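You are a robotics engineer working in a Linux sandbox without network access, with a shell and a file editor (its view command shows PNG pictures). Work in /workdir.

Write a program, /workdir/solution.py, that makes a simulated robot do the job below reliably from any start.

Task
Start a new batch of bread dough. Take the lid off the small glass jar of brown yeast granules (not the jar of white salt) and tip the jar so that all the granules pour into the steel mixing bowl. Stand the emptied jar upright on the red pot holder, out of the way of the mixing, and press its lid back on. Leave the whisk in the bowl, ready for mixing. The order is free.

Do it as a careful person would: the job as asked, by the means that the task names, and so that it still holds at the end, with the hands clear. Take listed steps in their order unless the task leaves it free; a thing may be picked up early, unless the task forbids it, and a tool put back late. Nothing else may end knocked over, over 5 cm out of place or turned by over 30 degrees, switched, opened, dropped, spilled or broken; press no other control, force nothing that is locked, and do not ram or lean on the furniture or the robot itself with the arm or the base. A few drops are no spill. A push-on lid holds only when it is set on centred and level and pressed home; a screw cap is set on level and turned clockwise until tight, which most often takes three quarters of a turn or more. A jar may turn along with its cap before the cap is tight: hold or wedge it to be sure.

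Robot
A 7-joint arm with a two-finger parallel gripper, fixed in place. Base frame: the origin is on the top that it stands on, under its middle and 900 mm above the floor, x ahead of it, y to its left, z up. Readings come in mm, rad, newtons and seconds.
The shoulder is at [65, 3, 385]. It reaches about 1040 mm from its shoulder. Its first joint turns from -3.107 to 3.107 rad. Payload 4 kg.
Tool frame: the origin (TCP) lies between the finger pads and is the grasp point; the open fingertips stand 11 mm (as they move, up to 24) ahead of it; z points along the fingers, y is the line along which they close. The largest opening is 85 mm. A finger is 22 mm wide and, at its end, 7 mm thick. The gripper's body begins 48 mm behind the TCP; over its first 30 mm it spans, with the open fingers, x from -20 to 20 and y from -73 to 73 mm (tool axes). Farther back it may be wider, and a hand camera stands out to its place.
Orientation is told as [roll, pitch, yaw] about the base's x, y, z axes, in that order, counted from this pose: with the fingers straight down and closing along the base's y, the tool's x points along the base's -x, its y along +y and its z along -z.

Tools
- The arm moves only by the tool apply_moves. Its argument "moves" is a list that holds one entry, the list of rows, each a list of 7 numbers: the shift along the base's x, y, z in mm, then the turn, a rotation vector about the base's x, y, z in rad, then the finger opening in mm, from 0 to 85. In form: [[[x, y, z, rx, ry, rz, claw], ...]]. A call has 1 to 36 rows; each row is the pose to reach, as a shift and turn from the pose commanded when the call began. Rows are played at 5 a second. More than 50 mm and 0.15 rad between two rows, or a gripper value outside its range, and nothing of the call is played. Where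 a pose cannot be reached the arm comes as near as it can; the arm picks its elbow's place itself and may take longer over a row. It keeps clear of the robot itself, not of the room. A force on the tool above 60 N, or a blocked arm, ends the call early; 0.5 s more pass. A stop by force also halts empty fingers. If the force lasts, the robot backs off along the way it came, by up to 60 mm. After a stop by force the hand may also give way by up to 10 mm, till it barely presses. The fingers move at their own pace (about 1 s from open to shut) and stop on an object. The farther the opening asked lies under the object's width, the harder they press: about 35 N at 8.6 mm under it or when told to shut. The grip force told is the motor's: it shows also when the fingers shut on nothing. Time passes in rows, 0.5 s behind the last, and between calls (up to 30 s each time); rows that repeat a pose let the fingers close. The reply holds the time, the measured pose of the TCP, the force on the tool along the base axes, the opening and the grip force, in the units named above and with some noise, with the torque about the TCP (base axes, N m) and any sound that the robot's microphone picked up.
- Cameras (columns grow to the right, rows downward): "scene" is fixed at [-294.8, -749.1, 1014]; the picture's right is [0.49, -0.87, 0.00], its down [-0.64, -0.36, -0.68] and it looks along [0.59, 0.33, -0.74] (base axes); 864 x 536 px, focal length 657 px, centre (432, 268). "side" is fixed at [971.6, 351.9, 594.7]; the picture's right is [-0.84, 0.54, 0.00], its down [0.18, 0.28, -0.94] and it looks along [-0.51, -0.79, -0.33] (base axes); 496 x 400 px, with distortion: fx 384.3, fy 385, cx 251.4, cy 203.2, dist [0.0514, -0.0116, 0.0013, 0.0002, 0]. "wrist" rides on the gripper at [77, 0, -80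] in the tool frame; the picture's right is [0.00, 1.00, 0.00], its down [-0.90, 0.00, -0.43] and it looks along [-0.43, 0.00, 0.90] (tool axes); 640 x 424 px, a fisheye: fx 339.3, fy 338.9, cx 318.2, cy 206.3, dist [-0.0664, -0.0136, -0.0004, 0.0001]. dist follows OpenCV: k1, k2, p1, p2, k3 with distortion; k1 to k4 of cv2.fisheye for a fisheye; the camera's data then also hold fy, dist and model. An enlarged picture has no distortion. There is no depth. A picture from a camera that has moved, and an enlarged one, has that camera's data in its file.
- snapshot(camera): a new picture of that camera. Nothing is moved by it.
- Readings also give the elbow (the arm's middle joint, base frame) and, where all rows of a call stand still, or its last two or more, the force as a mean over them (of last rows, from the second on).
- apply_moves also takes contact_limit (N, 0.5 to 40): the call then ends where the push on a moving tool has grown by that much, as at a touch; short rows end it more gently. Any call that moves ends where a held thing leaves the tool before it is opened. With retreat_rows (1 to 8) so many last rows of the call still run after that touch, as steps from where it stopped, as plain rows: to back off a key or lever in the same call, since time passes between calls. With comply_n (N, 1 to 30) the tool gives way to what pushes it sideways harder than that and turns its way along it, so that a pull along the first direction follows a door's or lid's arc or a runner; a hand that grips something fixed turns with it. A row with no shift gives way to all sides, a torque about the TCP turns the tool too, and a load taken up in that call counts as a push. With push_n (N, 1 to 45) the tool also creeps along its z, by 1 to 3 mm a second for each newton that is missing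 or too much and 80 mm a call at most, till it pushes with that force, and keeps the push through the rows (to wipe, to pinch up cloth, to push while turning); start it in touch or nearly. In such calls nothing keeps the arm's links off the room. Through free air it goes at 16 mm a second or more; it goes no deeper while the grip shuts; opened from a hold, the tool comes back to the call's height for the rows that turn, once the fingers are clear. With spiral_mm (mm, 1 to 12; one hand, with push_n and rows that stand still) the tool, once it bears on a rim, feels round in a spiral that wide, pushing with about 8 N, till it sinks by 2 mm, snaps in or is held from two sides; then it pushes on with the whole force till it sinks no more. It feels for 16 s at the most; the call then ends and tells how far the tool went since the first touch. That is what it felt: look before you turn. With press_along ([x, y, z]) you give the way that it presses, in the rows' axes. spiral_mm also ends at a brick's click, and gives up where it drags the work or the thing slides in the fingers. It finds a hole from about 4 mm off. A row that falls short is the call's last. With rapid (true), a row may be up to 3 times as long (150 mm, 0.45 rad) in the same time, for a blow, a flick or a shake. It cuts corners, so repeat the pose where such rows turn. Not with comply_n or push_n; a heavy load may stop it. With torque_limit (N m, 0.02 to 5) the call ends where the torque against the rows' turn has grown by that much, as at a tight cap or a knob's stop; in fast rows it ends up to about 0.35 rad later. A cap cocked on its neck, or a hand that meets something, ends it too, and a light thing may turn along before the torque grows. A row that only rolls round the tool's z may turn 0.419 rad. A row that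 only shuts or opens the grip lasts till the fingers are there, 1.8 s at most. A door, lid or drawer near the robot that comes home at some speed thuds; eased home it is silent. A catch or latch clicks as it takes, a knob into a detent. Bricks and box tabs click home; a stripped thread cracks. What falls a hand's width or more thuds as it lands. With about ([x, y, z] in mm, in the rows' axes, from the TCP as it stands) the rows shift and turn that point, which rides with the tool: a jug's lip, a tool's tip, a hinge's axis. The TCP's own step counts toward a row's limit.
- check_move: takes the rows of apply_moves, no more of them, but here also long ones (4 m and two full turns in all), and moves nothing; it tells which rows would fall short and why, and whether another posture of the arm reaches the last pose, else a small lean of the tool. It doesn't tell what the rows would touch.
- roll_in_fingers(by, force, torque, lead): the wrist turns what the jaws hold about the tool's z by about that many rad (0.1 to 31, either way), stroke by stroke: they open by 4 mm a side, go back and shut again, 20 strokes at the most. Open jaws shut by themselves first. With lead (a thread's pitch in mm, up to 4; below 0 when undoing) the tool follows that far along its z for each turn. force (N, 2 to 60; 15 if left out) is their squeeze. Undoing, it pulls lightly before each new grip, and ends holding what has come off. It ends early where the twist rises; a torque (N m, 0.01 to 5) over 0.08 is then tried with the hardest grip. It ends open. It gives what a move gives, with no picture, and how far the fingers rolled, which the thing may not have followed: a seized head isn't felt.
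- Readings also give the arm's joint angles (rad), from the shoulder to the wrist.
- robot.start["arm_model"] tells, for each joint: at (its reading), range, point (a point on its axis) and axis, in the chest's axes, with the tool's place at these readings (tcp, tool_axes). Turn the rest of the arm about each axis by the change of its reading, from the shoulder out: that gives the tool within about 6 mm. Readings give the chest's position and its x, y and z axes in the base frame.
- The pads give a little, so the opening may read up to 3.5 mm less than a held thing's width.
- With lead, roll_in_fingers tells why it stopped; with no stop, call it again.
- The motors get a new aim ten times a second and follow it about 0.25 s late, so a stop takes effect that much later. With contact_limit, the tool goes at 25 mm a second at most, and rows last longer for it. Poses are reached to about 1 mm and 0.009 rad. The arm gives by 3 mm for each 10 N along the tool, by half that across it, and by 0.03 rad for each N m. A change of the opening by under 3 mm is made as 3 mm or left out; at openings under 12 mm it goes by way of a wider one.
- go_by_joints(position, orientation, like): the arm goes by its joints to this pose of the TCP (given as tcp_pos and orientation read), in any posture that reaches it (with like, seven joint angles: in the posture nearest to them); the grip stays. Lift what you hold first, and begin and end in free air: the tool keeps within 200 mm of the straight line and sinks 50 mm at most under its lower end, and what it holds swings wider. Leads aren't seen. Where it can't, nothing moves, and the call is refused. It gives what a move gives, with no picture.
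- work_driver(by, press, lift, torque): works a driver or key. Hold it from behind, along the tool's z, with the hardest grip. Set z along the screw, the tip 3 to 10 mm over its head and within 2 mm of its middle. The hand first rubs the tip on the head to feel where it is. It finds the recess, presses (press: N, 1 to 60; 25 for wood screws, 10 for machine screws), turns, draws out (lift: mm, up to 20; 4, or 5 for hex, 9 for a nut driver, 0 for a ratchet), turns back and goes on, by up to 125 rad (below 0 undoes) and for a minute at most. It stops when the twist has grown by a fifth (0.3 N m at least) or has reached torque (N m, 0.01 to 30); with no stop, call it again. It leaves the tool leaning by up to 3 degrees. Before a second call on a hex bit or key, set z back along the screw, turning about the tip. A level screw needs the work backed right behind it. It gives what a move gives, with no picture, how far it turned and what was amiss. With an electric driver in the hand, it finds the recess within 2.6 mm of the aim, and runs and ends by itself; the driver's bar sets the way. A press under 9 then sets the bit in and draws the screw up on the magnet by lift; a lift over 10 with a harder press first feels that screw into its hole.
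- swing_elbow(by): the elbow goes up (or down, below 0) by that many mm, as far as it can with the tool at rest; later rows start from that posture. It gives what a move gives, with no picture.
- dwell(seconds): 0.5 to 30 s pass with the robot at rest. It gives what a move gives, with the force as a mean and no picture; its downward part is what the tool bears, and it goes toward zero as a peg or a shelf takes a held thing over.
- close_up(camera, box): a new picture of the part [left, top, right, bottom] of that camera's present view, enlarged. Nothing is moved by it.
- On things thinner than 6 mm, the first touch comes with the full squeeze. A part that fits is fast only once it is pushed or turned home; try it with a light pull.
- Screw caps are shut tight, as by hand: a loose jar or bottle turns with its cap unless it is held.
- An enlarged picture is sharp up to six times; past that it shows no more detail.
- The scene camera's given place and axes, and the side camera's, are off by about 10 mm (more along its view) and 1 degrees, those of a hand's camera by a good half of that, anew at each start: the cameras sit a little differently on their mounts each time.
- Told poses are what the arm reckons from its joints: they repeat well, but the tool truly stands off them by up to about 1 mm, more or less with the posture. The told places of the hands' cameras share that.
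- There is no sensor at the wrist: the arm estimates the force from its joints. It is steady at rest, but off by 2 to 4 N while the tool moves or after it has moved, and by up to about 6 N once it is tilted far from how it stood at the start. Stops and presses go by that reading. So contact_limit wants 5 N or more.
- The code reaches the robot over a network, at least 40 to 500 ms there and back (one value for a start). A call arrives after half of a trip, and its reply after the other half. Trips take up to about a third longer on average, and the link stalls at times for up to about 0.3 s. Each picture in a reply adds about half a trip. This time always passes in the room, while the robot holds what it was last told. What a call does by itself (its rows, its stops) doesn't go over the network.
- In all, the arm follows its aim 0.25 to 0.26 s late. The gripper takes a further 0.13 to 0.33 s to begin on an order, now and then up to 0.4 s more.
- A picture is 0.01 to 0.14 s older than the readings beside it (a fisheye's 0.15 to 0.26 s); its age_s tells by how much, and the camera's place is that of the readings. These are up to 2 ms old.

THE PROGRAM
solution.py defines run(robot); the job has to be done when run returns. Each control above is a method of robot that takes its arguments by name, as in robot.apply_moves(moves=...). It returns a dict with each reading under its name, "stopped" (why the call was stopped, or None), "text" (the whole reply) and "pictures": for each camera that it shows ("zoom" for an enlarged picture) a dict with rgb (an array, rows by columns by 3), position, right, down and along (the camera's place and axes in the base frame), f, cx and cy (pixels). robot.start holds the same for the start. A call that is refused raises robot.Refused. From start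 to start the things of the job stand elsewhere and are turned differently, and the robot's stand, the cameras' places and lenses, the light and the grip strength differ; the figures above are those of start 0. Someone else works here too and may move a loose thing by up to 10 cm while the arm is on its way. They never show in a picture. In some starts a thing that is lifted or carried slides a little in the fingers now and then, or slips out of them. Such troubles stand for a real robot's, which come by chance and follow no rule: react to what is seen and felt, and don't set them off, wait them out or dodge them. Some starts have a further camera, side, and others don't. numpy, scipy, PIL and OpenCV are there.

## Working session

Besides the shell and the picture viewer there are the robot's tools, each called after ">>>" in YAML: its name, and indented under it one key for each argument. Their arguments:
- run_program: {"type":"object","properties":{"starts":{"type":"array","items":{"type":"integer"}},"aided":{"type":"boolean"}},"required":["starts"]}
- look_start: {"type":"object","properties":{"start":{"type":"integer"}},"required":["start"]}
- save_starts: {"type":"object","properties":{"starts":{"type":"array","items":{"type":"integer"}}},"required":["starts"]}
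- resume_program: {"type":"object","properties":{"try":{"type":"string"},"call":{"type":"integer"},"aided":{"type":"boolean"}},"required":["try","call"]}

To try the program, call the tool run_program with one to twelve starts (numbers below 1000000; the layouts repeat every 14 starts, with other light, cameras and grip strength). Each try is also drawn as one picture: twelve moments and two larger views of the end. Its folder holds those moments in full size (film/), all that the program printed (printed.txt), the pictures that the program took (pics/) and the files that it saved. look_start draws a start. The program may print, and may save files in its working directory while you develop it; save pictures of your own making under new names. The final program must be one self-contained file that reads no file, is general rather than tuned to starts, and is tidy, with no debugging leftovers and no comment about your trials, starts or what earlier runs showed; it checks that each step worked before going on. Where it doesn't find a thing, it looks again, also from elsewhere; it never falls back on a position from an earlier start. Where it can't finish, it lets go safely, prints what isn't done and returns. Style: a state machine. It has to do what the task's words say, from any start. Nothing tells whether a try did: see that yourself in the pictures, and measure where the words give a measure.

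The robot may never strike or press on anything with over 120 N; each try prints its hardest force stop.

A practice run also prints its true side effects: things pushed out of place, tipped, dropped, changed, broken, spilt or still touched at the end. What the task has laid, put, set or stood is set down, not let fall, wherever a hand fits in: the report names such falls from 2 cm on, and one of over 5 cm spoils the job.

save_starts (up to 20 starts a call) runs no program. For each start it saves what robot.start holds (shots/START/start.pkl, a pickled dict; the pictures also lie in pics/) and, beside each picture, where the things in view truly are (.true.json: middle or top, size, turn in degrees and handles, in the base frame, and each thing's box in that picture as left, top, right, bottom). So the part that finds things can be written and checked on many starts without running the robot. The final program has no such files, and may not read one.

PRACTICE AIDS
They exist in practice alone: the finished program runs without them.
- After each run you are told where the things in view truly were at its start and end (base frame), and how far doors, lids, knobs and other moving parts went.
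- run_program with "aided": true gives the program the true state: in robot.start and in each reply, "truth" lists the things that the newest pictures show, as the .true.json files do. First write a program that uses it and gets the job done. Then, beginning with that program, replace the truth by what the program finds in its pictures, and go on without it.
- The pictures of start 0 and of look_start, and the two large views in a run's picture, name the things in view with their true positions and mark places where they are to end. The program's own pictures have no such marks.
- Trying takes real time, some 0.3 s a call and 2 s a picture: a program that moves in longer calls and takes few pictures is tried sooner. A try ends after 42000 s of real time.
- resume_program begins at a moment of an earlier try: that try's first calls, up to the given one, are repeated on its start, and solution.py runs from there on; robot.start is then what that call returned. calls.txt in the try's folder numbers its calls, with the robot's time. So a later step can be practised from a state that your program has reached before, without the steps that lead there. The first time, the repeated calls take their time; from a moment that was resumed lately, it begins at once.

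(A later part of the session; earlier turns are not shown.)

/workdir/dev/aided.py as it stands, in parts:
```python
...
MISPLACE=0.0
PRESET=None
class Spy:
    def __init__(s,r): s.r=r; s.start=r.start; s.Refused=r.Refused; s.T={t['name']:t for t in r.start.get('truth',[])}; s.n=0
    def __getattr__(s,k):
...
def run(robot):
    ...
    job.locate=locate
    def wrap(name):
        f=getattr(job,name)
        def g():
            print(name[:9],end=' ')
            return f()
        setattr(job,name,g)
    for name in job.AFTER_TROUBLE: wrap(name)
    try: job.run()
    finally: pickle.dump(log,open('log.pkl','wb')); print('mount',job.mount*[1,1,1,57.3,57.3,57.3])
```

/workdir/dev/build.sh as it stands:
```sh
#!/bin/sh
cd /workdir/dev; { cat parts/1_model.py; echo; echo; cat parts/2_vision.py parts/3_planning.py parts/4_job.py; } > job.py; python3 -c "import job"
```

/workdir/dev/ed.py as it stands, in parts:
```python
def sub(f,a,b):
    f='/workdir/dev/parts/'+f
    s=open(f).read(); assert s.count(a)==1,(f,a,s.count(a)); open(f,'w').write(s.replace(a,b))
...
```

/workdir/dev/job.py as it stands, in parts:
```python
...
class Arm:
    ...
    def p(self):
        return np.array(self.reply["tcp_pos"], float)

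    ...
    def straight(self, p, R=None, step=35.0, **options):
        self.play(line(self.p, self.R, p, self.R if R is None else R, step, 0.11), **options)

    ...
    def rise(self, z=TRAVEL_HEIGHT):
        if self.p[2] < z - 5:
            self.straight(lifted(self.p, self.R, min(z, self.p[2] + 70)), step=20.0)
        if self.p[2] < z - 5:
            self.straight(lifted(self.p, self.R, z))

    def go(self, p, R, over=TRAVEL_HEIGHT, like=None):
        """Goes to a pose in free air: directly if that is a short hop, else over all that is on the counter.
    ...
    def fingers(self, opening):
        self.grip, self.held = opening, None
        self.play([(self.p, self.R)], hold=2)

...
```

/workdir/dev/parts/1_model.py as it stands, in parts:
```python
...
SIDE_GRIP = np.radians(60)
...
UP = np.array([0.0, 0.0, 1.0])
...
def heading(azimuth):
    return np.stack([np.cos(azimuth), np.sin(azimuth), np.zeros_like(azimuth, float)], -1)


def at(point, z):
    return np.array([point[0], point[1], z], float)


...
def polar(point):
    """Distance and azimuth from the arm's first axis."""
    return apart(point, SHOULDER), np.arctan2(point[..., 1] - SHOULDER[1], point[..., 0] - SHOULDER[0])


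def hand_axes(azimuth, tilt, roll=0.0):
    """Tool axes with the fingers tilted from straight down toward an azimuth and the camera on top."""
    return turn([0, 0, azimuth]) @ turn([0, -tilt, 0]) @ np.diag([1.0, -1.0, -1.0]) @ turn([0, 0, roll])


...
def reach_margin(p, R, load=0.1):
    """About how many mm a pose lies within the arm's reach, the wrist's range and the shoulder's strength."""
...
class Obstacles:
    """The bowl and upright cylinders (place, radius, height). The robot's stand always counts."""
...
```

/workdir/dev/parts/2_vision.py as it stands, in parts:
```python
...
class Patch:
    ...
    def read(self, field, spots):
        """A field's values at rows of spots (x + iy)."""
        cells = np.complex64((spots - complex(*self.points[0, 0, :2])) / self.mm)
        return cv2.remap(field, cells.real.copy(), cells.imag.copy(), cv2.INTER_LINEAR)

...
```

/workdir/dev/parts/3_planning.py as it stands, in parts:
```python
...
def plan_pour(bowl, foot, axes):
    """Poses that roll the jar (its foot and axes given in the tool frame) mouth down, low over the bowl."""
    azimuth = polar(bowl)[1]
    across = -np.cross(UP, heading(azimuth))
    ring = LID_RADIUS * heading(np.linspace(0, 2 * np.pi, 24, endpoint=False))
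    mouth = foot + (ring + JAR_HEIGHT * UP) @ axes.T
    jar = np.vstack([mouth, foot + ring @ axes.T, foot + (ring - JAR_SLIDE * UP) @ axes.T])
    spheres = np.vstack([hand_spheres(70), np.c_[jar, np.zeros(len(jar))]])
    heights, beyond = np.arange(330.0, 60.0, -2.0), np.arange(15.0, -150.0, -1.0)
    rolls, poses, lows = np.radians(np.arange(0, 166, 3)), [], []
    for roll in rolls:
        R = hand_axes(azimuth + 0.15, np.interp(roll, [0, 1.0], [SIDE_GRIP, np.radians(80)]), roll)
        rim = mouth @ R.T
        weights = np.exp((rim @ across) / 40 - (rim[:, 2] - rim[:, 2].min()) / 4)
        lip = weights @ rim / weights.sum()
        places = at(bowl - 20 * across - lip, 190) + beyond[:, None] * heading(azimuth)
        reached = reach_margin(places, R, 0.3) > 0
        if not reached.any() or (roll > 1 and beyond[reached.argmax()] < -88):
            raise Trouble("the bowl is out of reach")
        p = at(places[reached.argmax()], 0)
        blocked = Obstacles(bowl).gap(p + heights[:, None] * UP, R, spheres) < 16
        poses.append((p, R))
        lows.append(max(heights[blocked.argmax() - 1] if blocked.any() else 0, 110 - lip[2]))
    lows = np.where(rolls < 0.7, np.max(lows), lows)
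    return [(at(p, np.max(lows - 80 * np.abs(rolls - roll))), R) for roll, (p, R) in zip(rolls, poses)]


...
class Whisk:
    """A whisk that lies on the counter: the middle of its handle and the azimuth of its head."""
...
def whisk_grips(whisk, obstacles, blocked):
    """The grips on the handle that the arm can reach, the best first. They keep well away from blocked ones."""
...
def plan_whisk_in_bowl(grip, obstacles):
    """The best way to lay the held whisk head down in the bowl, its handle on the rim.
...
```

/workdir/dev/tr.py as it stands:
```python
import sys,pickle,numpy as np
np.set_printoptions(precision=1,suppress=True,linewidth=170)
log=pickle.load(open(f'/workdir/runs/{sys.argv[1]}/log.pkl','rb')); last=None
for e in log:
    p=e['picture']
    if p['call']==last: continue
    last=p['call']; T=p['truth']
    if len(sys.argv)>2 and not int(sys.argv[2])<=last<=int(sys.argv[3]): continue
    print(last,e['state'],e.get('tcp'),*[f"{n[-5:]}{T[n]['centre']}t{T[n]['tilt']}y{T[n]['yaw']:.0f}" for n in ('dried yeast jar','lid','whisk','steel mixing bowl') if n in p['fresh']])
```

>>> resume_program:
  try: "036_start221739"
  call: 66
  aided: true

```text
start 221739: the program ran to its end; ended at 187 s after 25 calls; force stops 0; side effects: yeast jar is still touched; mixing bowl is still touched; yeast jar does not stay where it was left; picture: runs/037_start221739/film.png
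truly, at the start (base frame, mm): dried yeast jar middle [750.0, 0.0, 37.0], turned 180.0 degrees; steel mixing bowl middle [1053.0, 31.0, 63.0], turned -83.0 degrees; pot holder middle [449.0, 15.0, 6.0], turned 78.0 degrees; whisk middle [795.0, -230.0, 27.0], turned 180.0 degrees
truly, at the end (base frame, mm): dried yeast jar middle [1064.0, 69.0, 123.0], turned -168.0 degrees; steel mixing bowl middle [1048.0, 32.0, 63.0], turned -83.0 degrees; pot holder middle [449.0, 15.0, 6.0], turned 78.0 degrees; whisk middle [795.0, -230.0, 27.0], turned 180.0 degrees; kitchen scale tare button middle [986.0, -167.0, 19.0], slid to -0.0 (shut 0.0, open 2.0); top left bench unit drawer middle [1100.0, -100.0, -121.0], slid to 0.0 (shut 0.0, open 475.0); kitchen scale middle [1045.0, -250.0, 9.0], turned -177.0 degrees; wooden spoon middle [1260.0, -166.0, 8.0], turned -4.0 degrees; teaspoon middle [1260.0, -266.0, 7.0], turned -15.0 degrees; second left bench unit drawer middle [1100.0, -100.0, -265.0], slid to 0.0 (shut 0.0, open 475.0); lid middle [637.0, 83.0, 13.0], turned -172.0 degrees
truly, parts that move: middle bench cupboard drawer slides from 0 (shut) to 475 (open) mm: 0 at the start, 0 to 0 on the way, 0 at the end; kitchen scale tare button slides from 0 (shut) to 2 (open) mm: -0 at the start, -0 to -0 on the way, -0 at the end; top left bench unit drawer slides from 0 (shut) to 475 (open) mm: 0 at the start, 0 to 0 on the way, 0 at the end; second left bench unit drawer slides from 0 (shut) to 475 (open) mm: 0 at the start, 0 to 0 on the way, 0 at the end
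force [0.3, -2.9, -1.8]
940 940.0 [ 0.1 -0.5 -0.7] [ 0.2 -0.1 -0.2] [-0.8, -2.6, -3.0] 24 [ -5.7  72.  -13.2  57.6  24.3 -26.4  -6.8] every row is in reach
    drift [0.  0.1 0.2]
960 959.7 [-0.3  0.1 -0.4] [ 0.2 -0.1  0.3] [1.6, -4.1, -3.2] 4 [ -6.   74.9 -15.6  50.5  29.3 -22.   -9.7] every row is in reach
    drift [0. 0. 0.]
975 974.8 [-0.2 -0.2  0.4] [-0.3  0.3 -0. ] [0.3, -2.2, -3.9] -10 [ -5.6  77.1 -17.1  44.7  32.4 -17.9 -11.4] every row is in reach
    drift [0. 0. 0.]
990 990.6 [0.6 0.7 0. ] [-0.1 -0.1  0. ] [-0.7, -3.7, -4.1] -25 [ -5.6  80.4 -20.8  37.8  38.8 -14.2 -14.4] every row is in reach
    drift [0.  0.  0.1]
1000 999.9 [-0.  -1.1 -0.4] [ 0.3  0.1 -0.1] [0.3, -2.0, -2.9] -35 [ -6.1  82.9 -26.3  32.7  47.6 -10.5 -18.5] every row is in reach
    drift [0.  0.3 0.1]
1010 1009.5 [-0.6  0.7 -4. ] [-0.2  0.4 -0.1] [0.2, -3.3, -3.6] -45 [ -6.3  86.4 -36.   26.5  63.8  -5.9 -25. ] every row is in reach
    drift [-0.1  0.  -1.8]
the arm was stopped: stopped in row 5: the arm was blocked; the commanded pose is now the measured one
1020 1008.3 [-11.8   1.2 -72.1] [ 0.5  3.9 -0.3] [0.8, -2.7, -0.6] -54 [ -4.   92.4 -31.5  19.5  94.2  -6.4 -60.3] every row is in reach
    drift [ -7.2   0.5 -30.9]
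the arm was stopped: stopped in row 10: the arm was blocked; the commanded pose is now the measured one
1030 1007.2 [ -22.8    0.2 -127.5] [-0.4  7.3 -0.2] [0.7, -1.0, -3.5] -63 [   0.4  100.8    5.7    2.   114.   -13.5 -117.6] would fall short: row 1 (row 1: joint 4 at its end (1 is at the shoulder); short by 24.0 mm and 0.017 rad; no clear posture reaches the last pose from here)
    drift [-1.7  0.2 -5.9]
```

```bash
cd /workdir/dev; export PYTHONPATH=.:$PYTHONPATH; cat > /tmp/e6.py <<'EOF'
from ed import *
sub('3_planning.py','''    azimuth = polar(bowl)[1]
    across = -np.cross''','''    distance, azimuth = polar(bowl)
    load = np.interp(distance, [1000, 1045], [0.3, 0.185])  # a far bowl takes up the shoulder's reserve
    across = -np.cross''')
sub('3_planning.py','reached = reach_margin(places, R, 0.3) > 0','reached = reach_margin(places, R, load) > 0')
s=open('aided.py').read()
s=s.replace("PRESET=None\n","PRESET=None\nPUSH=0\n")
s=s.replace("    try: job.run()","""    if PUSH:
        arm=job.arm; r,az=J.polar(np.array(spy.T['steel mixing bowl']['centre'])); R=J.hand_axes(az,0.8); P=lambda d,z:J.at(J.SHOULDER+d*J.heading(az),z)
        arm.go(P(r-170,200),R); arm.fingers(0.); arm.straight(P(r-150,80),R); arm.straight(P(PUSH-130,80),R,step=4.,hold=2); arm.straight(P(r-150,90),R); arm.rise(); arm.fingers(85.)
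    try: job.run()""")
open('aided.py','w').write(s)
open('../solution.py','w').write(s.replace('PUSH=0','PUSH=1056'))
EOF
python3 /tmp/e6.py; sh build.sh; cat > /tmp/t14.py <<'EOF'
from evalv import *
R0=hand_axes(0,SIDE_GRIP); foot=R0.T@(-39*UP+2*R0[:,2])
for r in (1010,1030,1050,1060,1070,1090,1110):
    b=np.array([60.+r,0,125])
    try:
        P=plan_pour(b,foot,R0.T)
        print(r,[(int(polar(p)[0]),int(p[2])) for p,R in P[::8]],end=' ')
    except Trouble as t: print(r,t,end=' ')
    ob=Obstacles(b); G=whisk_grips(Whisk(np.array([600.,0,14]),1.5),ob,[]); print(len(G),sum(bool(plan_whisk_in_bowl(g,ob)) for g in G))
EOF
python3 /tmp/t14.py
```

```text
1010 [(949, 228), (959, 228), (965, 224), (966, 206), (966, 198), (965, 194), (966, 214)] 31 4
1030 [(961, 230), (972, 230), (978, 226), (979, 206), (979, 202), (979, 196), (979, 210)] 31 3
1050 [(970, 232), (981, 232), (988, 226), (989, 206), (990, 202), (989, 196), (989, 204)] 31 3
1060 [(970, 234), (981, 234), (988, 228), (989, 204), (990, 202), (989, 196), (989, 188)] 31 3
1070 the bowl is out of reach 31 3
1090 the bowl is out of reach 31 2
1110 the bowl is out of reach 31 1
```

>>> run_program:
  starts: [154,160,161]
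  aided: true

```text
start 154: the program ran to its end; ended at 445 s after 219 calls; force stops 0; side effects: mixing bowl was pushed out of place; picture: runs/038_start154/film.png
truly, at the start (base frame, mm): dried yeast jar middle [424.0, -495.0, 37.0], turned 135.0 degrees; steel mixing bowl middle [720.0, -764.0, 63.0], turned -137.0 degrees; pot holder middle [135.0, -231.0, 6.0], turned 84.0 degrees; whisk middle [355.0, -704.0, 27.0], turned 55.0 degrees; lid middle [424.0, -495.0, 77.0], turned 135.0 degrees
truly, at the end (base frame, mm): dried yeast jar middle [159.0, -256.0, 47.0], turned 81.0 degrees; steel mixing bowl middle [753.0, -804.0, 63.0], turned -137.0 degrees; pot holder middle [135.0, -231.0, 6.0], turned 84.0 degrees; whisk middle [760.0, -752.0, 96.0], turned -95.0 degrees; kitchen scale tare button middle [473.0, -780.0, 19.0], slid to -0.0 (shut 0.0, open 2.0); kitchen scale middle [456.0, -880.0, 9.0], turned 138.0 degrees; wooden spoon middle [668.0, -972.0, 8.0], turned -49.0 degrees
truly, parts that move: kitchen scale tare button slides from 0 (shut) to 2 (open) mm: -0 at the start, -0 to -0 on the way, -0 at the end; top left bench unit drawer slides from 0 (shut) to 475 (open) mm: 0 at the start, 0 to 0 on the way, 0 at the end; second left bench unit drawer slides from 0 (shut) to 475 (open) mm: 0 at the start, 0 to 0 on the way, 0 at the end; middle bench cupboard drawer slides from 0 (shut) to 475 (open) mm: 0 at the start, 0 to 0 on the way, 0 at the end; dial turns from 0 (shut) to 355 (open) degrees: 0 at the start, 0 to 0 on the way, 0 at the end
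survey 
   DIFF 10 survey find_bowl 750.0 None [ 753. -804.  125.]
calibrate open_jar 
   DIFF 39 open_jar find_bowl 130.0 None [ 753. -804.  125.]
[50 z194.7 heard: pop] park_lid [53 z30.7 ] grip_jar pour stand_jar [91 z51.3 ] check_jar fetch_lid set_lid [117 z109.2 heard: snap] inspect_l press_lid [129 z126.1 ] pick_whis 
   DIFF 135 pick_whisk find_bowl 130.0 None [ 753. -804.  125.]
pick_whisk: the whisk is 47 mm from where it was seen
pick_whis 
   DIFF 151 pick_whisk find_bowl 130.0 None [ 753. -804.  125.]
lay_whisk [173 z28.0 ] pick_whis place_whi check_whi The job is done.
mount [ 2.7  4.5 -6.6 -0.2 -0.6  0.2]

start 160: the program ran to its end; ended at 740 s after 379 calls; force stops 0; side effects: whisk on the floor; mixing bowl was pushed out of place; picture: runs/038_start160/film.png
truly, at the start (base frame, mm): dried yeast jar middle [750.0, 0.0, 37.0], turned 180.0 degrees; steel mixing bowl middle [1043.0, 25.0, 63.0], turned -173.0 degrees; pot holder middle [530.0, -35.0, 6.0], turned 74.0 degrees; whisk middle [795.0, -230.0, 27.0], turned 180.0 degrees; dough ball middle [431.0, -347.0, 28.0]; dough ball middle [489.0, -351.0, 25.0]; glass baking dish middle [425.0, -381.0, 32.0], turned 83.0 degrees; dough ball middle [438.0, -416.0, 27.0]; dough ball middle [371.0, -402.0, 28.0]; plastic dough tub middle [633.0, -418.0, 63.0], turned 72.0 degrees; terry towel middle [462.0, -382.0, 3.0], its own corners [[788.0, -271.0, 7.0], [190.0, -235.0, 5.0], [147.0, -504.0, 6.0], [744.0, -541.0, 3.0]], 100% lying open; dough ball middle [416.0, -488.0, 27.0]; dough ball middle [352.0, -474.0, 27.0]; dough ball middle [468.0, -499.0, 25.0]; bread dough middle [619.0, -421.0, 21.0]
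truly, at the end (base frame, mm): dried yeast jar middle [543.0, -40.0, 47.0], turned 136.0 degrees; steel mixing bowl middle [1122.0, 28.0, 63.0], turned -172.0 degrees; pot holder middle [530.0, -35.0, 6.0], turned 74.0 degrees; whisk middle [94.0, 816.0, -875.0], turned 138.0 degrees; plastic dough tub middle [640.0, -427.0, 63.0], turned 70.0 degrees; dough ball middle [481.0, -505.0, 25.0]; dough ball middle [443.0, -425.0, 27.0]; bread dough middle [628.0, -429.0, 21.0]; dough ball middle [428.0, -500.0, 27.0]; dough ball middle [487.0, -356.0, 25.0]; glass baking dish middle [427.0, -392.0, 32.0], turned 88.0 degrees; dough ball middle [429.0, -358.0, 28.0]; terry towel middle [462.0, -382.0, 3.0], its own corners [[788.0, -272.0, 7.0], [190.0, -235.0, 5.0], [147.0, -504.0, 6.0], [744.0, -541.0, 3.0]], 100% lying open; dough ball middle [375.0, -418.0, 28.0]; dough ball middle [363.0, -492.0, 27.0]; side plate middle [545.0, -629.0, 10.0], turned 177.0 degrees
truly, parts that move: kitchen scale tare button slides from 0 (shut) to 2 (open) mm: -0 at the start, -0 to -0 on the way, -0 at the end; top left bench unit drawer slides from 0 (shut) to 475 (open) mm: 0 at the start, 0 to 0 on the way, 0 at the end; second left bench unit drawer slides from 0 (shut) to 475 (open) mm: 0 at the start, 0 to 0 on the way, 0 at the end; middle bench cupboard drawer slides from 0 (shut) to 475 (open) mm: 0 at the start, 0 to 0 on the way, 0 at the end; dial turns from 0 (shut) to 355 (open) degrees: 0 at the start, 0 to 0 on the way, 0 at the end
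86. ]

   DIFF 242 pick_whisk find_whisk 80.0 [ 507.6 -468.8   18. ] [ 107.   815.8 -886. ]

   DIFF 245 pick_whisk find_whisk 130.0 [ 547.4 -452.    18. ] [ 107.   815.8 -886. ]

   DIFF 247 pick_whisk find_whisk 130.0 [ 542.5 -387.8   18. ] [ 107.   815.8 -886. ]

   DIFF 249 pick_whisk find_whisk 130.0 [ 546.8 -459.2   18. ] [ 107.   815.8 -886. ]

   DIFF 251 pick_whisk find_whisk 130.0 [ 539.1 -451.9   18. ] [ 107.   815.8 -886. ]
[254 z127.6 ] pick_whisk: the hand met something beside the whisk
pick_whis 
   DIFF 259 pick_whisk find_bowl 130.0 None [1122.   28.  125.]

   DIFF 265 pick_whisk find_whisk 130.0 [ 540.8 -454.3   18. ] [ 107.   815.8 -886. ]
pick_whisk: the whisk is 59 mm from where it was seen
pick_whis 
   DIFF 275 pick_whisk find_bowl 130.0 None [1122.   28.  125.]

   DIFF 281 pick_whisk find_whisk 130.0 [ 547.5 -457.4   18. ] [ 107.   815.8 -886. ]

   DIFF 283 pick_whisk find_whisk 130.0 [ 540.  -442.1   18. ] [ 107.   815.8 -886. ]
pick_whisk: the whisk is 74 mm from where it was seen
pick_whis 
   DIFF 293 pick_whisk find_bowl 130.0 None [1122.   28.  125.]

   DIFF 299 pick_whisk find_whisk 130.0 [ 576.8 -379.    18. ] [ 107.   815.8 -886. ]

   DIFF 301 pick_whisk find_whisk 130.0 [ 535.9 -466.2   18. ] [ 107.   815.8 -886. ]

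   DIFF 303 pick_whisk find_whisk 130.0 [ 545.5 -441.    18. ] [ 107.   815.8 -886. ]

   DIFF 305 pick_whisk find_whisk 130.0 [ 540.7 -453.7   18. ] [ 107.   815.8 -886. ]
[309 z72.9 ] pick_whisk: the hand met something beside the whisk
pick_whis 
   DIFF 314 pick_whisk find_bowl 130.0 None [1122.   28.  125.]

   DIFF 320 pick_whisk find_whisk 130.0 [ 540.9 -454.1   18. ] [ 107.   815.8 -886. ]
[323 z128.2 ] pick_whisk: the hand met something beside the whisk
pick_whis 
   DIFF 328 pick_whisk find_bowl 130.0 None [1122.   28.  125.]

   DIFF 334 pick_whisk find_whisk 130.0 [ 544.3 -441.6   18. ] [ 107.   815.8 -886. ]
[337 z82.5 ] pick_whisk: the hand met something beside the whisk
pick_whis 
   DIFF 342 pick_whisk find_bowl 130.0 None [1122.   28.  125.]

   DIFF 348 pick_whisk find_whisk 130.0 [ 540.4 -454.6   18. ] [ 107.   815.8 -886. ]
[355 z80.6 ] pick_whisk: the hand met something beside the whisk
pick_whis 
   DIFF 361 pick_whisk find_bowl 130.0 None [1122.   28.  125.]

   DIFF 367 pick_whisk find_whisk 130.0 [ 545.8 -444.5   18. ] [ 107.   815.8 -886. ]
[374 z71.4 ] pick_whisk: the hand met something beside the whisk
Not done: the whisk is not in the bowl.
mount [ 2.   1.6  0.5 -0.1 -0.6  0.1]

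start 161: the program ran to its end; ended at 368 s after 195 calls; force stops 0; side effects: mixing bowl was pushed out of place; picture: runs/038_start161/film.png
truly, at the start (base frame, mm): dried yeast jar middle [750.0, 0.0, 37.0], turned 180.0 degrees; steel mixing bowl middle [1053.0, 31.0, 63.0], turned -83.0 degrees; pot holder middle [449.0, 15.0, 6.0], turned 78.0 degrees; whisk middle [795.0, -230.0, 27.0], turned 180.0 degrees; dough ball middle [431.0, -347.0, 28.0]; dough ball middle [489.0, -351.0, 25.0]; glass baking dish middle [425.0, -381.0, 32.0], turned 83.0 degrees; dough ball middle [438.0, -416.0, 27.0]; dough ball middle [371.0, -402.0, 28.0]; plastic dough tub middle [633.0, -418.0, 63.0], turned 72.0 degrees; terry towel middle [462.0, -382.0, 3.0], its own corners [[788.0, -271.0, 7.0], [190.0, -235.0, 5.0], [147.0, -504.0, 6.0], [744.0, -541.0, 3.0]], 100% lying open; dough ball middle [416.0, -488.0, 27.0]; dough ball middle [352.0, -474.0, 27.0]; dough ball middle [468.0, -499.0, 25.0]; bread dough middle [619.0, -421.0, 21.0]
truly, at the end (base frame, mm): dried yeast jar middle [463.0, 11.0, 47.0], turned 119.0 degrees; steel mixing bowl middle [1122.0, 31.0, 63.0], turned -84.0 degrees; pot holder middle [449.0, 15.0, 6.0], turned 78.0 degrees; whisk middle [1075.0, 2.0, 95.0], turned 32.0 degrees; kitchen scale tare button middle [986.0, -167.0, 19.0], slid to -0.0 (shut 0.0, open 2.0); kitchen scale middle [1045.0, -250.0, 9.0], turned -177.0 degrees
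truly, parts that move: kitchen scale tare button slides from 0 (shut) to 2 (open) mm: -0 at the start, -0 to -0 on the way, -0 at the end; top left bench unit drawer slides from 0 (shut) to 475 (open) mm: 0 at the start, 0 to 0 on the way, 0 at the end; second left bench unit drawer slides from 0 (shut) to 475 (open) mm: 0 at the start, 0 to 0 on the way, 0 at the end; middle bench cupboard drawer slides from 0 (shut) to 475 (open) mm: 0 at the start, 0 to 0 on the way, 0 at the end; dial turns from 0 (shut) to 355 (open) degrees: 0 at the start, 0 to 0 on the way, 0 at the end
survey calibrate open_jar [48 z194.2 heard: pop] park_lid [51 z29.8 ] grip_jar pour stand_jar [90 z51.2 ] check_jar fetch_lid set_lid [116 z108.9 heard: snap] inspect_l press_lid [124 z126.5 ] pick_whis lay_whisk pick_whis place_whi check_whi The job is done.
mount [ 0.  -2.   1.3 -0.6  0.3  0.1]
```

```bash
cd /workdir/dev; export PYTHONPATH=.:$PYTHONPATH; grep -v "^$" ../runs/038_start160/printed.txt | head -24 | cut -c1-260; python3 tr.py 038_start160 125 215 | sed 's/t jar[^ ]* [^ ]* [^ ]* //;s/lid\[[^w]*//' | cut -c1-200
```

```text
survey calibrate open_jar [49 z193.3 heard: pop] park_lid [52 z29.2 ] grip_jar pour stand_jar [90 z51.9 ] check_jar fetch_lid set_lid [116 z110.8 ] inspect_l press_lid [124 z126.3 heard: snap] pick_whis 
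   DIFF 128 pick_whisk find_bowl 130.0 None [1122.   28.  125.]
lay_whisk 
  !! 143 apply_moves [840.6, -224.2, 100.8] [2.2, 1.4, -3.2] 0.0 stopped in row 4: the held thing left the tool; the commanded pose is now the measured one 
lay_whisk_nearer: the whisk has left the fingers
pick_whis 
   DIFF 150 pick_whisk find_bowl 130.0 None [1122.   28.  125.]
lay_whisk 
  !! 168 apply_moves [856.3, -229.6, 215.7] [1.9, -0.1, -0.7] 0.0 stopped in row 4: the held thing left the tool; the commanded pose is now the measured one 
lay_whisk_nearer: the whisk has left the fingers
pick_whis 
   DIFF 174 pick_whisk find_bowl 130.0 None [1122.   28.  125.]
lay_whisk pick_whis 
   DIFF 203 pick_whisk find_bowl 130.0 None [1122.   28.  125.]
place_whi 
  !! 220 apply_moves [675.4, 75.8, 320.2] [0.9, 1.0, 0.0] 0.0 stopped in row 4: the held thing left the tool; the commanded pose is now the measured one heard: thud
place_whisk: the whisk has left the fingers
[221 z320.3 heard: thud] check_whi check_whisk: the whisk is not seen in the bowl
pick_whis 
   DIFF 229 pick_whisk find_bowl 130.0 None [1122.   28.  125.]
   DIFF 235 pick_whisk find_whisk 130.0 None [ 107.   815.8 -886. ]
   DIFF 238 pick_whisk find_whisk 130.0 None [ 107.   815.8 -886. ]
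   DIFF 242 pick_whisk find_whisk 80.0 [ 507.6 -468.8   18. ] [ 107.   815.8 -886. ]
   DIFF 245 pick_whisk find_whisk 130.0 [ 547.4 -452.    18. ] [ 107.   815.8 -886. ]
128 pick_whisk [684.7   2.3 494.6] whisk[795.0, -230.0, 27.0]t0y180  bowl[1122.0, 28.0, 63.0]t0y-172
131 pick_whisk [984.   26.2 305.1] whisk[795.0, -230.0, 27.0]t0y180  bowl[1122.0, 28.0, 63.0]t0y-172
134 pick_whisk [ 731.8 -205.   242.6] whisk[795.0, -230.0, 27.0]t0y180  bowl[1122.0, 28.0, 63.0]t0y-172
139 pick_whisk [ 839.8 -225.5   71.1] whisk[795.0, -230.0, 27.0]t0y180  bowl[1122.0, 28.0, 63.0]t0y-172
150 pick_whisk [685.2   1.5 494.2] whisk[802.0, -234.0, 27.0]t0y-177  bowl[1122.0, 28.0, 63.0]t0y-172
153 pick_whisk [983.3  25.7 306.1] whisk[802.0, -234.0, 27.0]t0y-177  bowl[1122.0, 28.0, 63.0]t0y-172
156 pick_whisk [ 757.7 -201.4  241.8] whisk[802.0, -234.0, 27.0]t0y-177  bowl[1122.0, 28.0, 63.0]t0y-172
158 pick_whisk [ 731.7 -207.6  242.8] whisk[802.0, -234.0, 27.0]t0y-177  bowl[1122.0, 28.0, 63.0]t0y-172
163 pick_whisk [ 855.6 -229.    67.8] whisk[802.0, -234.0, 27.0]t0y-177  bowl[1122.0, 28.0, 63.0]t0y-172
174 pick_whisk [686.    1.7 493.6] whisk[818.0, -223.0, 32.0]t36y-175  bowl[1122.0, 28.0, 63.0]t0y-172
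177 pick_whisk [981.3  24.1 306.7] whisk[818.0, -223.0, 32.0]t36y-175  bowl[1122.0, 28.0, 63.0]t0y-172
180 pick_whisk [ 774.8 -205.5  242.4] whisk[818.0, -223.0, 32.0]t36y-175  bowl[1122.0, 28.0, 63.0]t0y-172
185 pick_whisk [ 868.4 -224.    67.9] whisk[818.0, -223.0, 32.0]t36y-175  bowl[1122.0, 28.0, 63.0]t0y-172
203 pick_whisk [684.7   1.7 494.7] whisk[467.0, 112.0, 26.0]t36y-176  bowl[1122.0, 28.0, 63.0]t0y-172
206 pick_whisk [983.2  26.  305.9] whisk[467.0, 112.0, 26.0]t36y-176  bowl[1122.0, 28.0, 63.0]t0y-172
209 pick_whisk [433.7  90.1 242.6] whisk[467.0, 112.0, 26.0]t36y-176  bowl[1122.0, 28.0, 63.0]t0y-172
214 pick_whisk [609.5 113.8  68.4] whisk[467.0, 112.0, 26.0]t36y-176  bowl[1122.0, 28.0, 63.0]t0y-172
```

View /workdir/runs/038_start160/film.png

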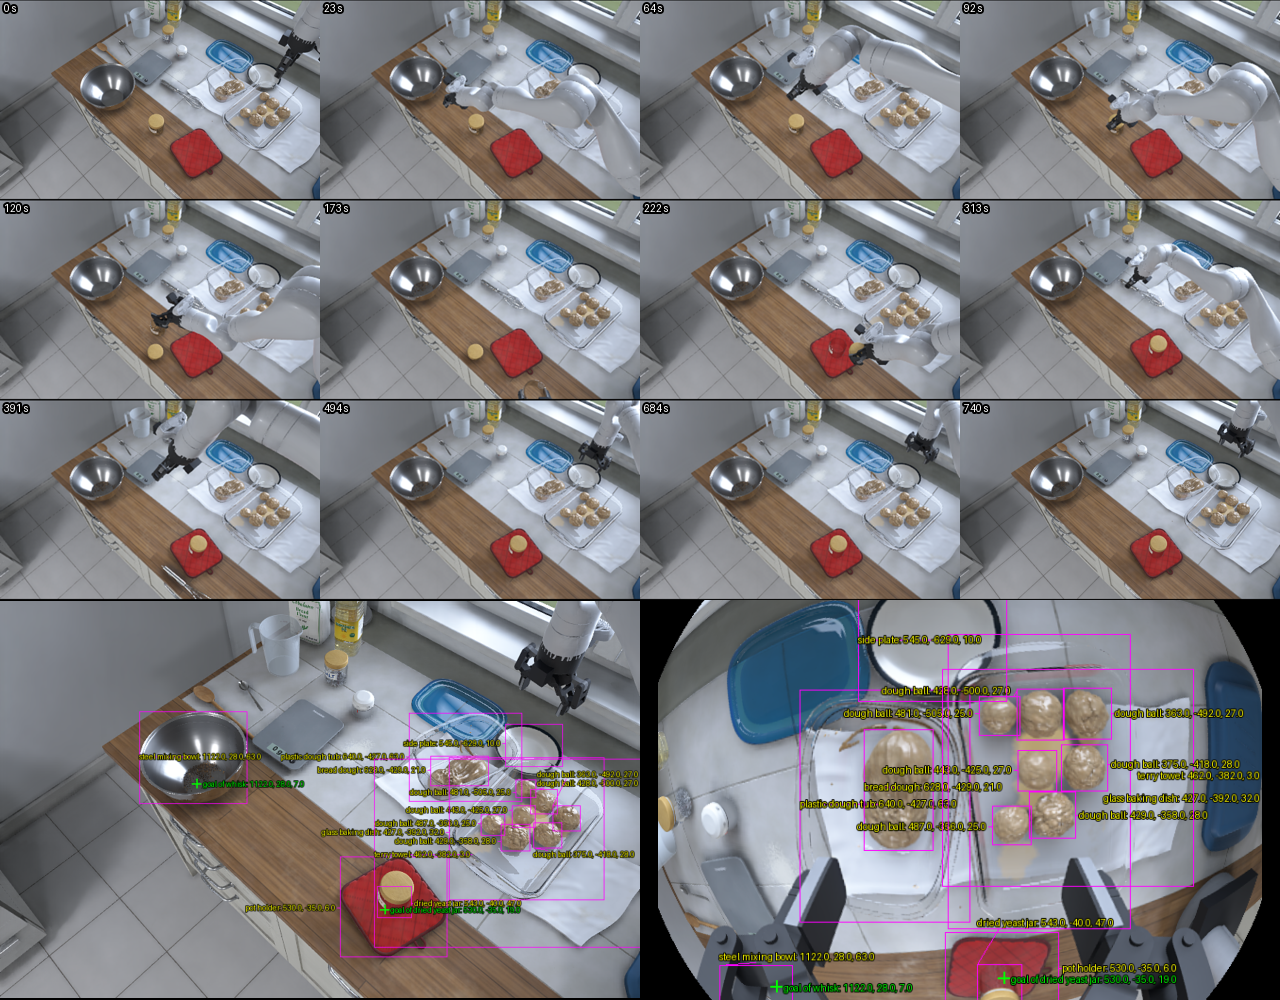

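```bash
cd /workdir; ls dev dev/parts; wc -l dev/parts/*; cat dev/parts/1_model.py
```

```text
dev:
__pycache__
aided.py
build.sh
calib.py
ds.py
ed.py
ev2.py
ev3.py
evalv.py
job.py
kin0.py
lib0.py
maskvis.py
mont.py
motion.py
parts
parts_v1
parts_v2
parts_v3
plan0.py
salt.py
tr.py
vis_edges.py
wev.py
wexp.py
wexp2.py
wprof.py
wvis.py

dev/parts:
1_model.py
2_vision.py
3_planning.py
4_job.py
  201 dev/parts/1_model.py
  448 dev/parts/2_vision.py
  243 dev/parts/3_planning.py
  639 dev/parts/4_job.py
 1531 total
"""Start a batch of bread dough: yeast into the bowl, jar closed on the pot holder, whisk in the bowl.

The program is a state machine (class Job). Each state looks for its thing just before it handles it,
and checks its result before it names the next state. Lengths are in mm, angles in rad, all in the
base frame unless a comment says otherwise.
"""
from collections import Counter
from dataclasses import dataclass
from itertools import product

import cv2
import numpy as np
from scipy.optimize import least_squares
from scipy.spatial.transform import Rotation

# The things of the job
JAR_RADIUS, JAR_HEIGHT, JAR_WALL = 35.0, 74.0, 3.0
LID_RADIUS, LID_HEIGHT, LID_FLANGE = 35.0, 26.0, 16.0
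CLOSED_HEIGHT = JAR_HEIGHT + LID_FLANGE
PAD_HEIGHT, PAD_SIDE = 12.0, 182.0
BOWL_RADIUS, BOWL_HEIGHT = 125.0, 125.0
BOWL_SPHERE_RADIUS, BOWL_SPHERE_HEIGHT = 121.0, 110.0
HANDLE_RADIUS, HANDLE_HALF, HANDLE_HEIGHT = 10.5, 60.0, 14.0
WHISK_MIDDLE, HEAD_AT, HEAD_RADIUS, WHISK_RISE = 70.0, 195.0, 28.0, 0.065  # from the middle of the handle

# The robot
SHOULDER = np.array([60.0, 0.0, 385.0])
UPPER_ARM, FOREARM, HAND = 420.8, 314.3, 309.5
WRIST_NEAR, WRIST_FAR, WRIST_BEND, MAX_TWIST = 250.0, 733.0, 2.04, 2.7
SHOULDER_MOMENT = 3.58  # kg m that the shoulder carries without sagging
STAND = np.array([[-100.0, -155.0, 0.0], [118.0, 200.0, 110.0]])
CAMERA = np.array([77.0, 0.0, -80.0])  # tool frame
OPEN, SHUT, WHISK_OPENING = 85.0, 0.0, 38.0
LOOK_DOWN = 0.445  # the hand's tilt at which its camera looks straight down
SIDE_GRIP = np.radians(60)
FLICK_RADIUS = 530.0  # of the wrist, at which the arm lifts most briskly
TRAVEL_HEIGHT, WHISK_LIFT = 235.0, 160.0
JAR_SLIDE = 48.0  # so far the jar can slide down in the fingers and still be held

UP = np.array([0.0, 0.0, 1.0])
ZERO_POSE = np.diag([-1.0, 1.0, -1.0])


class Trouble(Exception):
    """A step did not work. The message says what was seen or felt."""


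# ---------------------------------------------------------------- geometry

def turn(vector):
    return Rotation.from_rotvec(vector).as_matrix()


def turn_between(R_from, R_to):
    return Rotation.from_matrix(R_to @ R_from.T).as_rotvec()


def wrap(angle):
    return (angle + np.pi) % (2 * np.pi) - np.pi


def heading(azimuth):
    return np.stack([np.cos(azimuth), np.sin(azimuth), np.zeros_like(azimuth, float)], -1)


def at(point, z):
    return np.array([point[0], point[1], z], float)


def apart(a, b):
    """Horizontal distance."""
    return np.hypot(a[..., 0] - b[..., 0], a[..., 1] - b[..., 1])


def polar(point):
    """Distance and azimuth from the arm's first axis."""
    return apart(point, SHOULDER), np.arctan2(point[..., 1] - SHOULDER[1], point[..., 0] - SHOULDER[0])


def hand_axes(azimuth, tilt, roll=0.0):
    """Tool axes with the fingers tilted from straight down toward an azimuth and the camera on top."""
    return turn([0, 0, azimuth]) @ turn([0, -tilt, 0]) @ np.diag([1.0, -1.0, -1.0]) @ turn([0, 0, roll])


def tip_ahead(opening):
    return np.interp(opening, [0, 40, 70, 85], [24, 23.5, 19, 11])


def tip_drop(R, opening):
    """How far the lowest corner of the fingertips lies under the TCP."""
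    return -tip_ahead(opening) * R[2, 2] + 11 * abs(R[2, 0]) + (opening / 2 + 7) * abs(R[2, 1])


def line(p0, R0, p1, R1, step, angle):
    spin = turn_between(R0, R1)
    n = max(1, int(np.ceil(max(np.linalg.norm(p1 - p0) / step, np.linalg.norm(spin) / angle))))
    return [(p0 + (p1 - p0) * i / n, turn(spin * i / n) @ R0) for i in range(1, n + 1)]


def arc(p0, R0, p1, R1, step, angle):
    """A path on which the wrist goes round the first axis, so that it stays within reach."""
    (r0, a0), (r1, a1) = polar(p0 - HAND * R0[:, 2]), polar(p1 - HAND * R1[:, 2])
    start = turn(-a0 * UP) @ R0
    spin = turn_between(start, turn(-a1 * UP) @ R1)

    def pose(t):
        azimuth = a0 + t * wrap(a1 - a0)
        R = turn(azimuth * UP) @ turn(t * spin) @ start
        return at(SHOULDER + (r0 + t * (r1 - r0)) * heading(azimuth) + HAND * R[:, 2], p0[2] + t * (p1[2] - p0[2])), R

    samples = [pose(t) for t in np.linspace(0, 1, 21)]
    pace = max(max(np.linalg.norm(q - p) / step, np.linalg.norm(turn_between(R, S)) / angle)
               for (p, R), (q, S) in zip(samples, samples[1:]))
    return [pose(t) for t in np.linspace(0, 1, int(20 * pace) + 2)[1:]]


# ---------------------------------------------------------------- what the arm can do

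def elbow_up(p, R):
    """First, second and fourth joint with the elbow on top, and the span from shoulder to wrist."""
    wrist = p - HAND * R[..., 2] - SHOULDER
    radius = np.hypot(wrist[..., 0], wrist[..., 1])
    span = np.hypot(radius, wrist[..., 2])
    d = np.clip(span, 120.0, UPPER_ARM + FOREARM - 0.1)
    q1 = np.arctan2(wrist[..., 1], wrist[..., 0])
    q2 = np.arctan2(radius, wrist[..., 2]) - np.arccos((UPPER_ARM**2 + d * d - FOREARM**2) / (2 * UPPER_ARM * d))
    q4 = np.pi - np.arccos((UPPER_ARM**2 + FOREARM**2 - d * d) / (2 * UPPER_ARM * FOREARM))
    return q1, q2, q4, span


def postures(p, R):
    """The two sets of joint angles for a pose with the elbow on top. They differ in how the wrist is bent."""
    q1, q2, q4, _ = elbow_up(p, R)
    rest = (turn([0, 0, q1]) @ turn([0, q2 + q4, 0])).T @ R @ np.diag([-1.0, -1.0, 1.0])
    a, b, c = np.arctan2(rest[1, 2], rest[0, 2]), np.arccos(np.clip(rest[2, 2], -1, 1)), np.arctan2(rest[2, 1], -rest[2, 0])
    return np.array([[q1, q2, 0, q4, -a, b, -c], [q1, q2, 0, q4, wrap(np.pi - a), -b, wrap(np.pi - c)]])


def best_posture(poses):
    """The joint angles in which to begin a path so that the wrist is least twisted on it, and that twist."""
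    all_postures = [postures(p, R) for p, R in poses]
    options = []
    for first in all_postures[0]:
        q, twist = first, np.zeros(2)
        for both in all_postures:
            q = q + min(wrap(both - q), key=np.linalg.norm)
            twist = np.maximum(twist, np.abs(q[[4, 6]]))
        options.append((first, twist))
    first, twist = min(options, key=lambda option: option[1] @ [1, 0.6] + 10 * (option[1].max() > MAX_TWIST))
    return first, twist.max()


def reach_margin(p, R, load=0.1):
    """About how many mm a pose lies within the arm's reach, the wrist's range and the shoulder's strength."""
    q1, q2, q4, span = elbow_up(p, R)
    fingers, outward = R[..., 2], heading(q1)
    forearm = np.sin(q2 + q4)[..., None] * outward + np.cos(q2 + q4)[..., None] * UP
    bend = np.arccos(np.clip((forearm * fingers).sum(-1), -1, 1))
    moment = ((2.19 + 0.42 * load) * np.sin(q2) + (1.01 + 0.31 * load) * np.sin(q2 + q4)
              + (0.36 + 0.31 * load) * (fingers * outward).sum(-1))
    off_axis = np.minimum(polar(p - HAND * fingers)[0] - 230, polar(p)[0] - 195)
    return np.min([WRIST_FAR - span, span - WRIST_NEAR, off_axis, 200 * (WRIST_BEND - bend),
                   240 * (SHOULDER_MOMENT - moment)], 0)


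def lifted(p, R, z):
    """A position raised to at least z and drawn in as far as the arm's reach needs."""
    p = at(p, max(p[2], z))
    wrist = p - HAND * R[:, 2] - SHOULDER
    radius, allowed = np.hypot(*wrist[:2]), np.sqrt(max((WRIST_FAR - 15) ** 2 - wrist[2] ** 2, 0.0))
    return p - at(wrist, 0) * max(0.0, 1 - allowed / radius)


def hand_spheres(opening):
    """Spheres (x, y, z, radius in the tool frame) that cover the fingers, the hand, its cameras and the wrist."""
    h = opening / 2
    fingers = [(h + 4, 10, 12), (h + 7, -12, 14), (0.55 * h + 29, -42, 20), (0.3 * h + 35, -66, 21)]
    spheres = [(0, side * y, z, r) for y, z, r in fingers for side in (1, -1)]
    spheres += [(0, 0, -85, 42), (0, 0, -120, 42)] + [(0, 0, -z, 48) for z in (160, 200, 240, 280, 310)]
    spheres += [(82, 0, -90, 24), (55, 0, -110, 15), (58, 25, -167, 28), (58, -25, -167, 28),
                (-45, 0, -98, 22), (-45, 0, -125, 22)]
    return np.array(spheres, float)


@dataclass
class Obstacles:
    """The bowl and upright cylinders (place, radius, height). The robot's stand always counts."""
    bowl: np.ndarray
    posts: tuple = ()

    def gap(self, p, R, spheres):
        """The least gap between the spheres of a hand at one or many poses and the obstacles."""
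        centres = p[..., None, :] + np.einsum("...ij,kj->...ki", R, spheres[:, :3])
        rho, z = apart(centres, self.bowl), centres[..., 2]
        gaps = [np.hypot(rho - BOWL_RADIUS, z - (BOWL_HEIGHT - 4)) - 5,
                np.where(z < BOWL_HEIGHT, np.abs(np.hypot(rho, z - BOWL_SPHERE_HEIGHT) - BOWL_SPHERE_RADIUS), np.inf),
                np.linalg.norm(centres - np.clip(centres, *STAND), axis=-1),
                np.where(spheres[:, 2] < -50, z, np.inf)]
        gaps += [np.hypot(np.maximum(apart(centres, place) - radius, 0), np.maximum(z - height, 0))
                 for place, radius, height in self.posts]
        return (np.min(gaps, 0) - spheres[:, 3]).min(-1)
```

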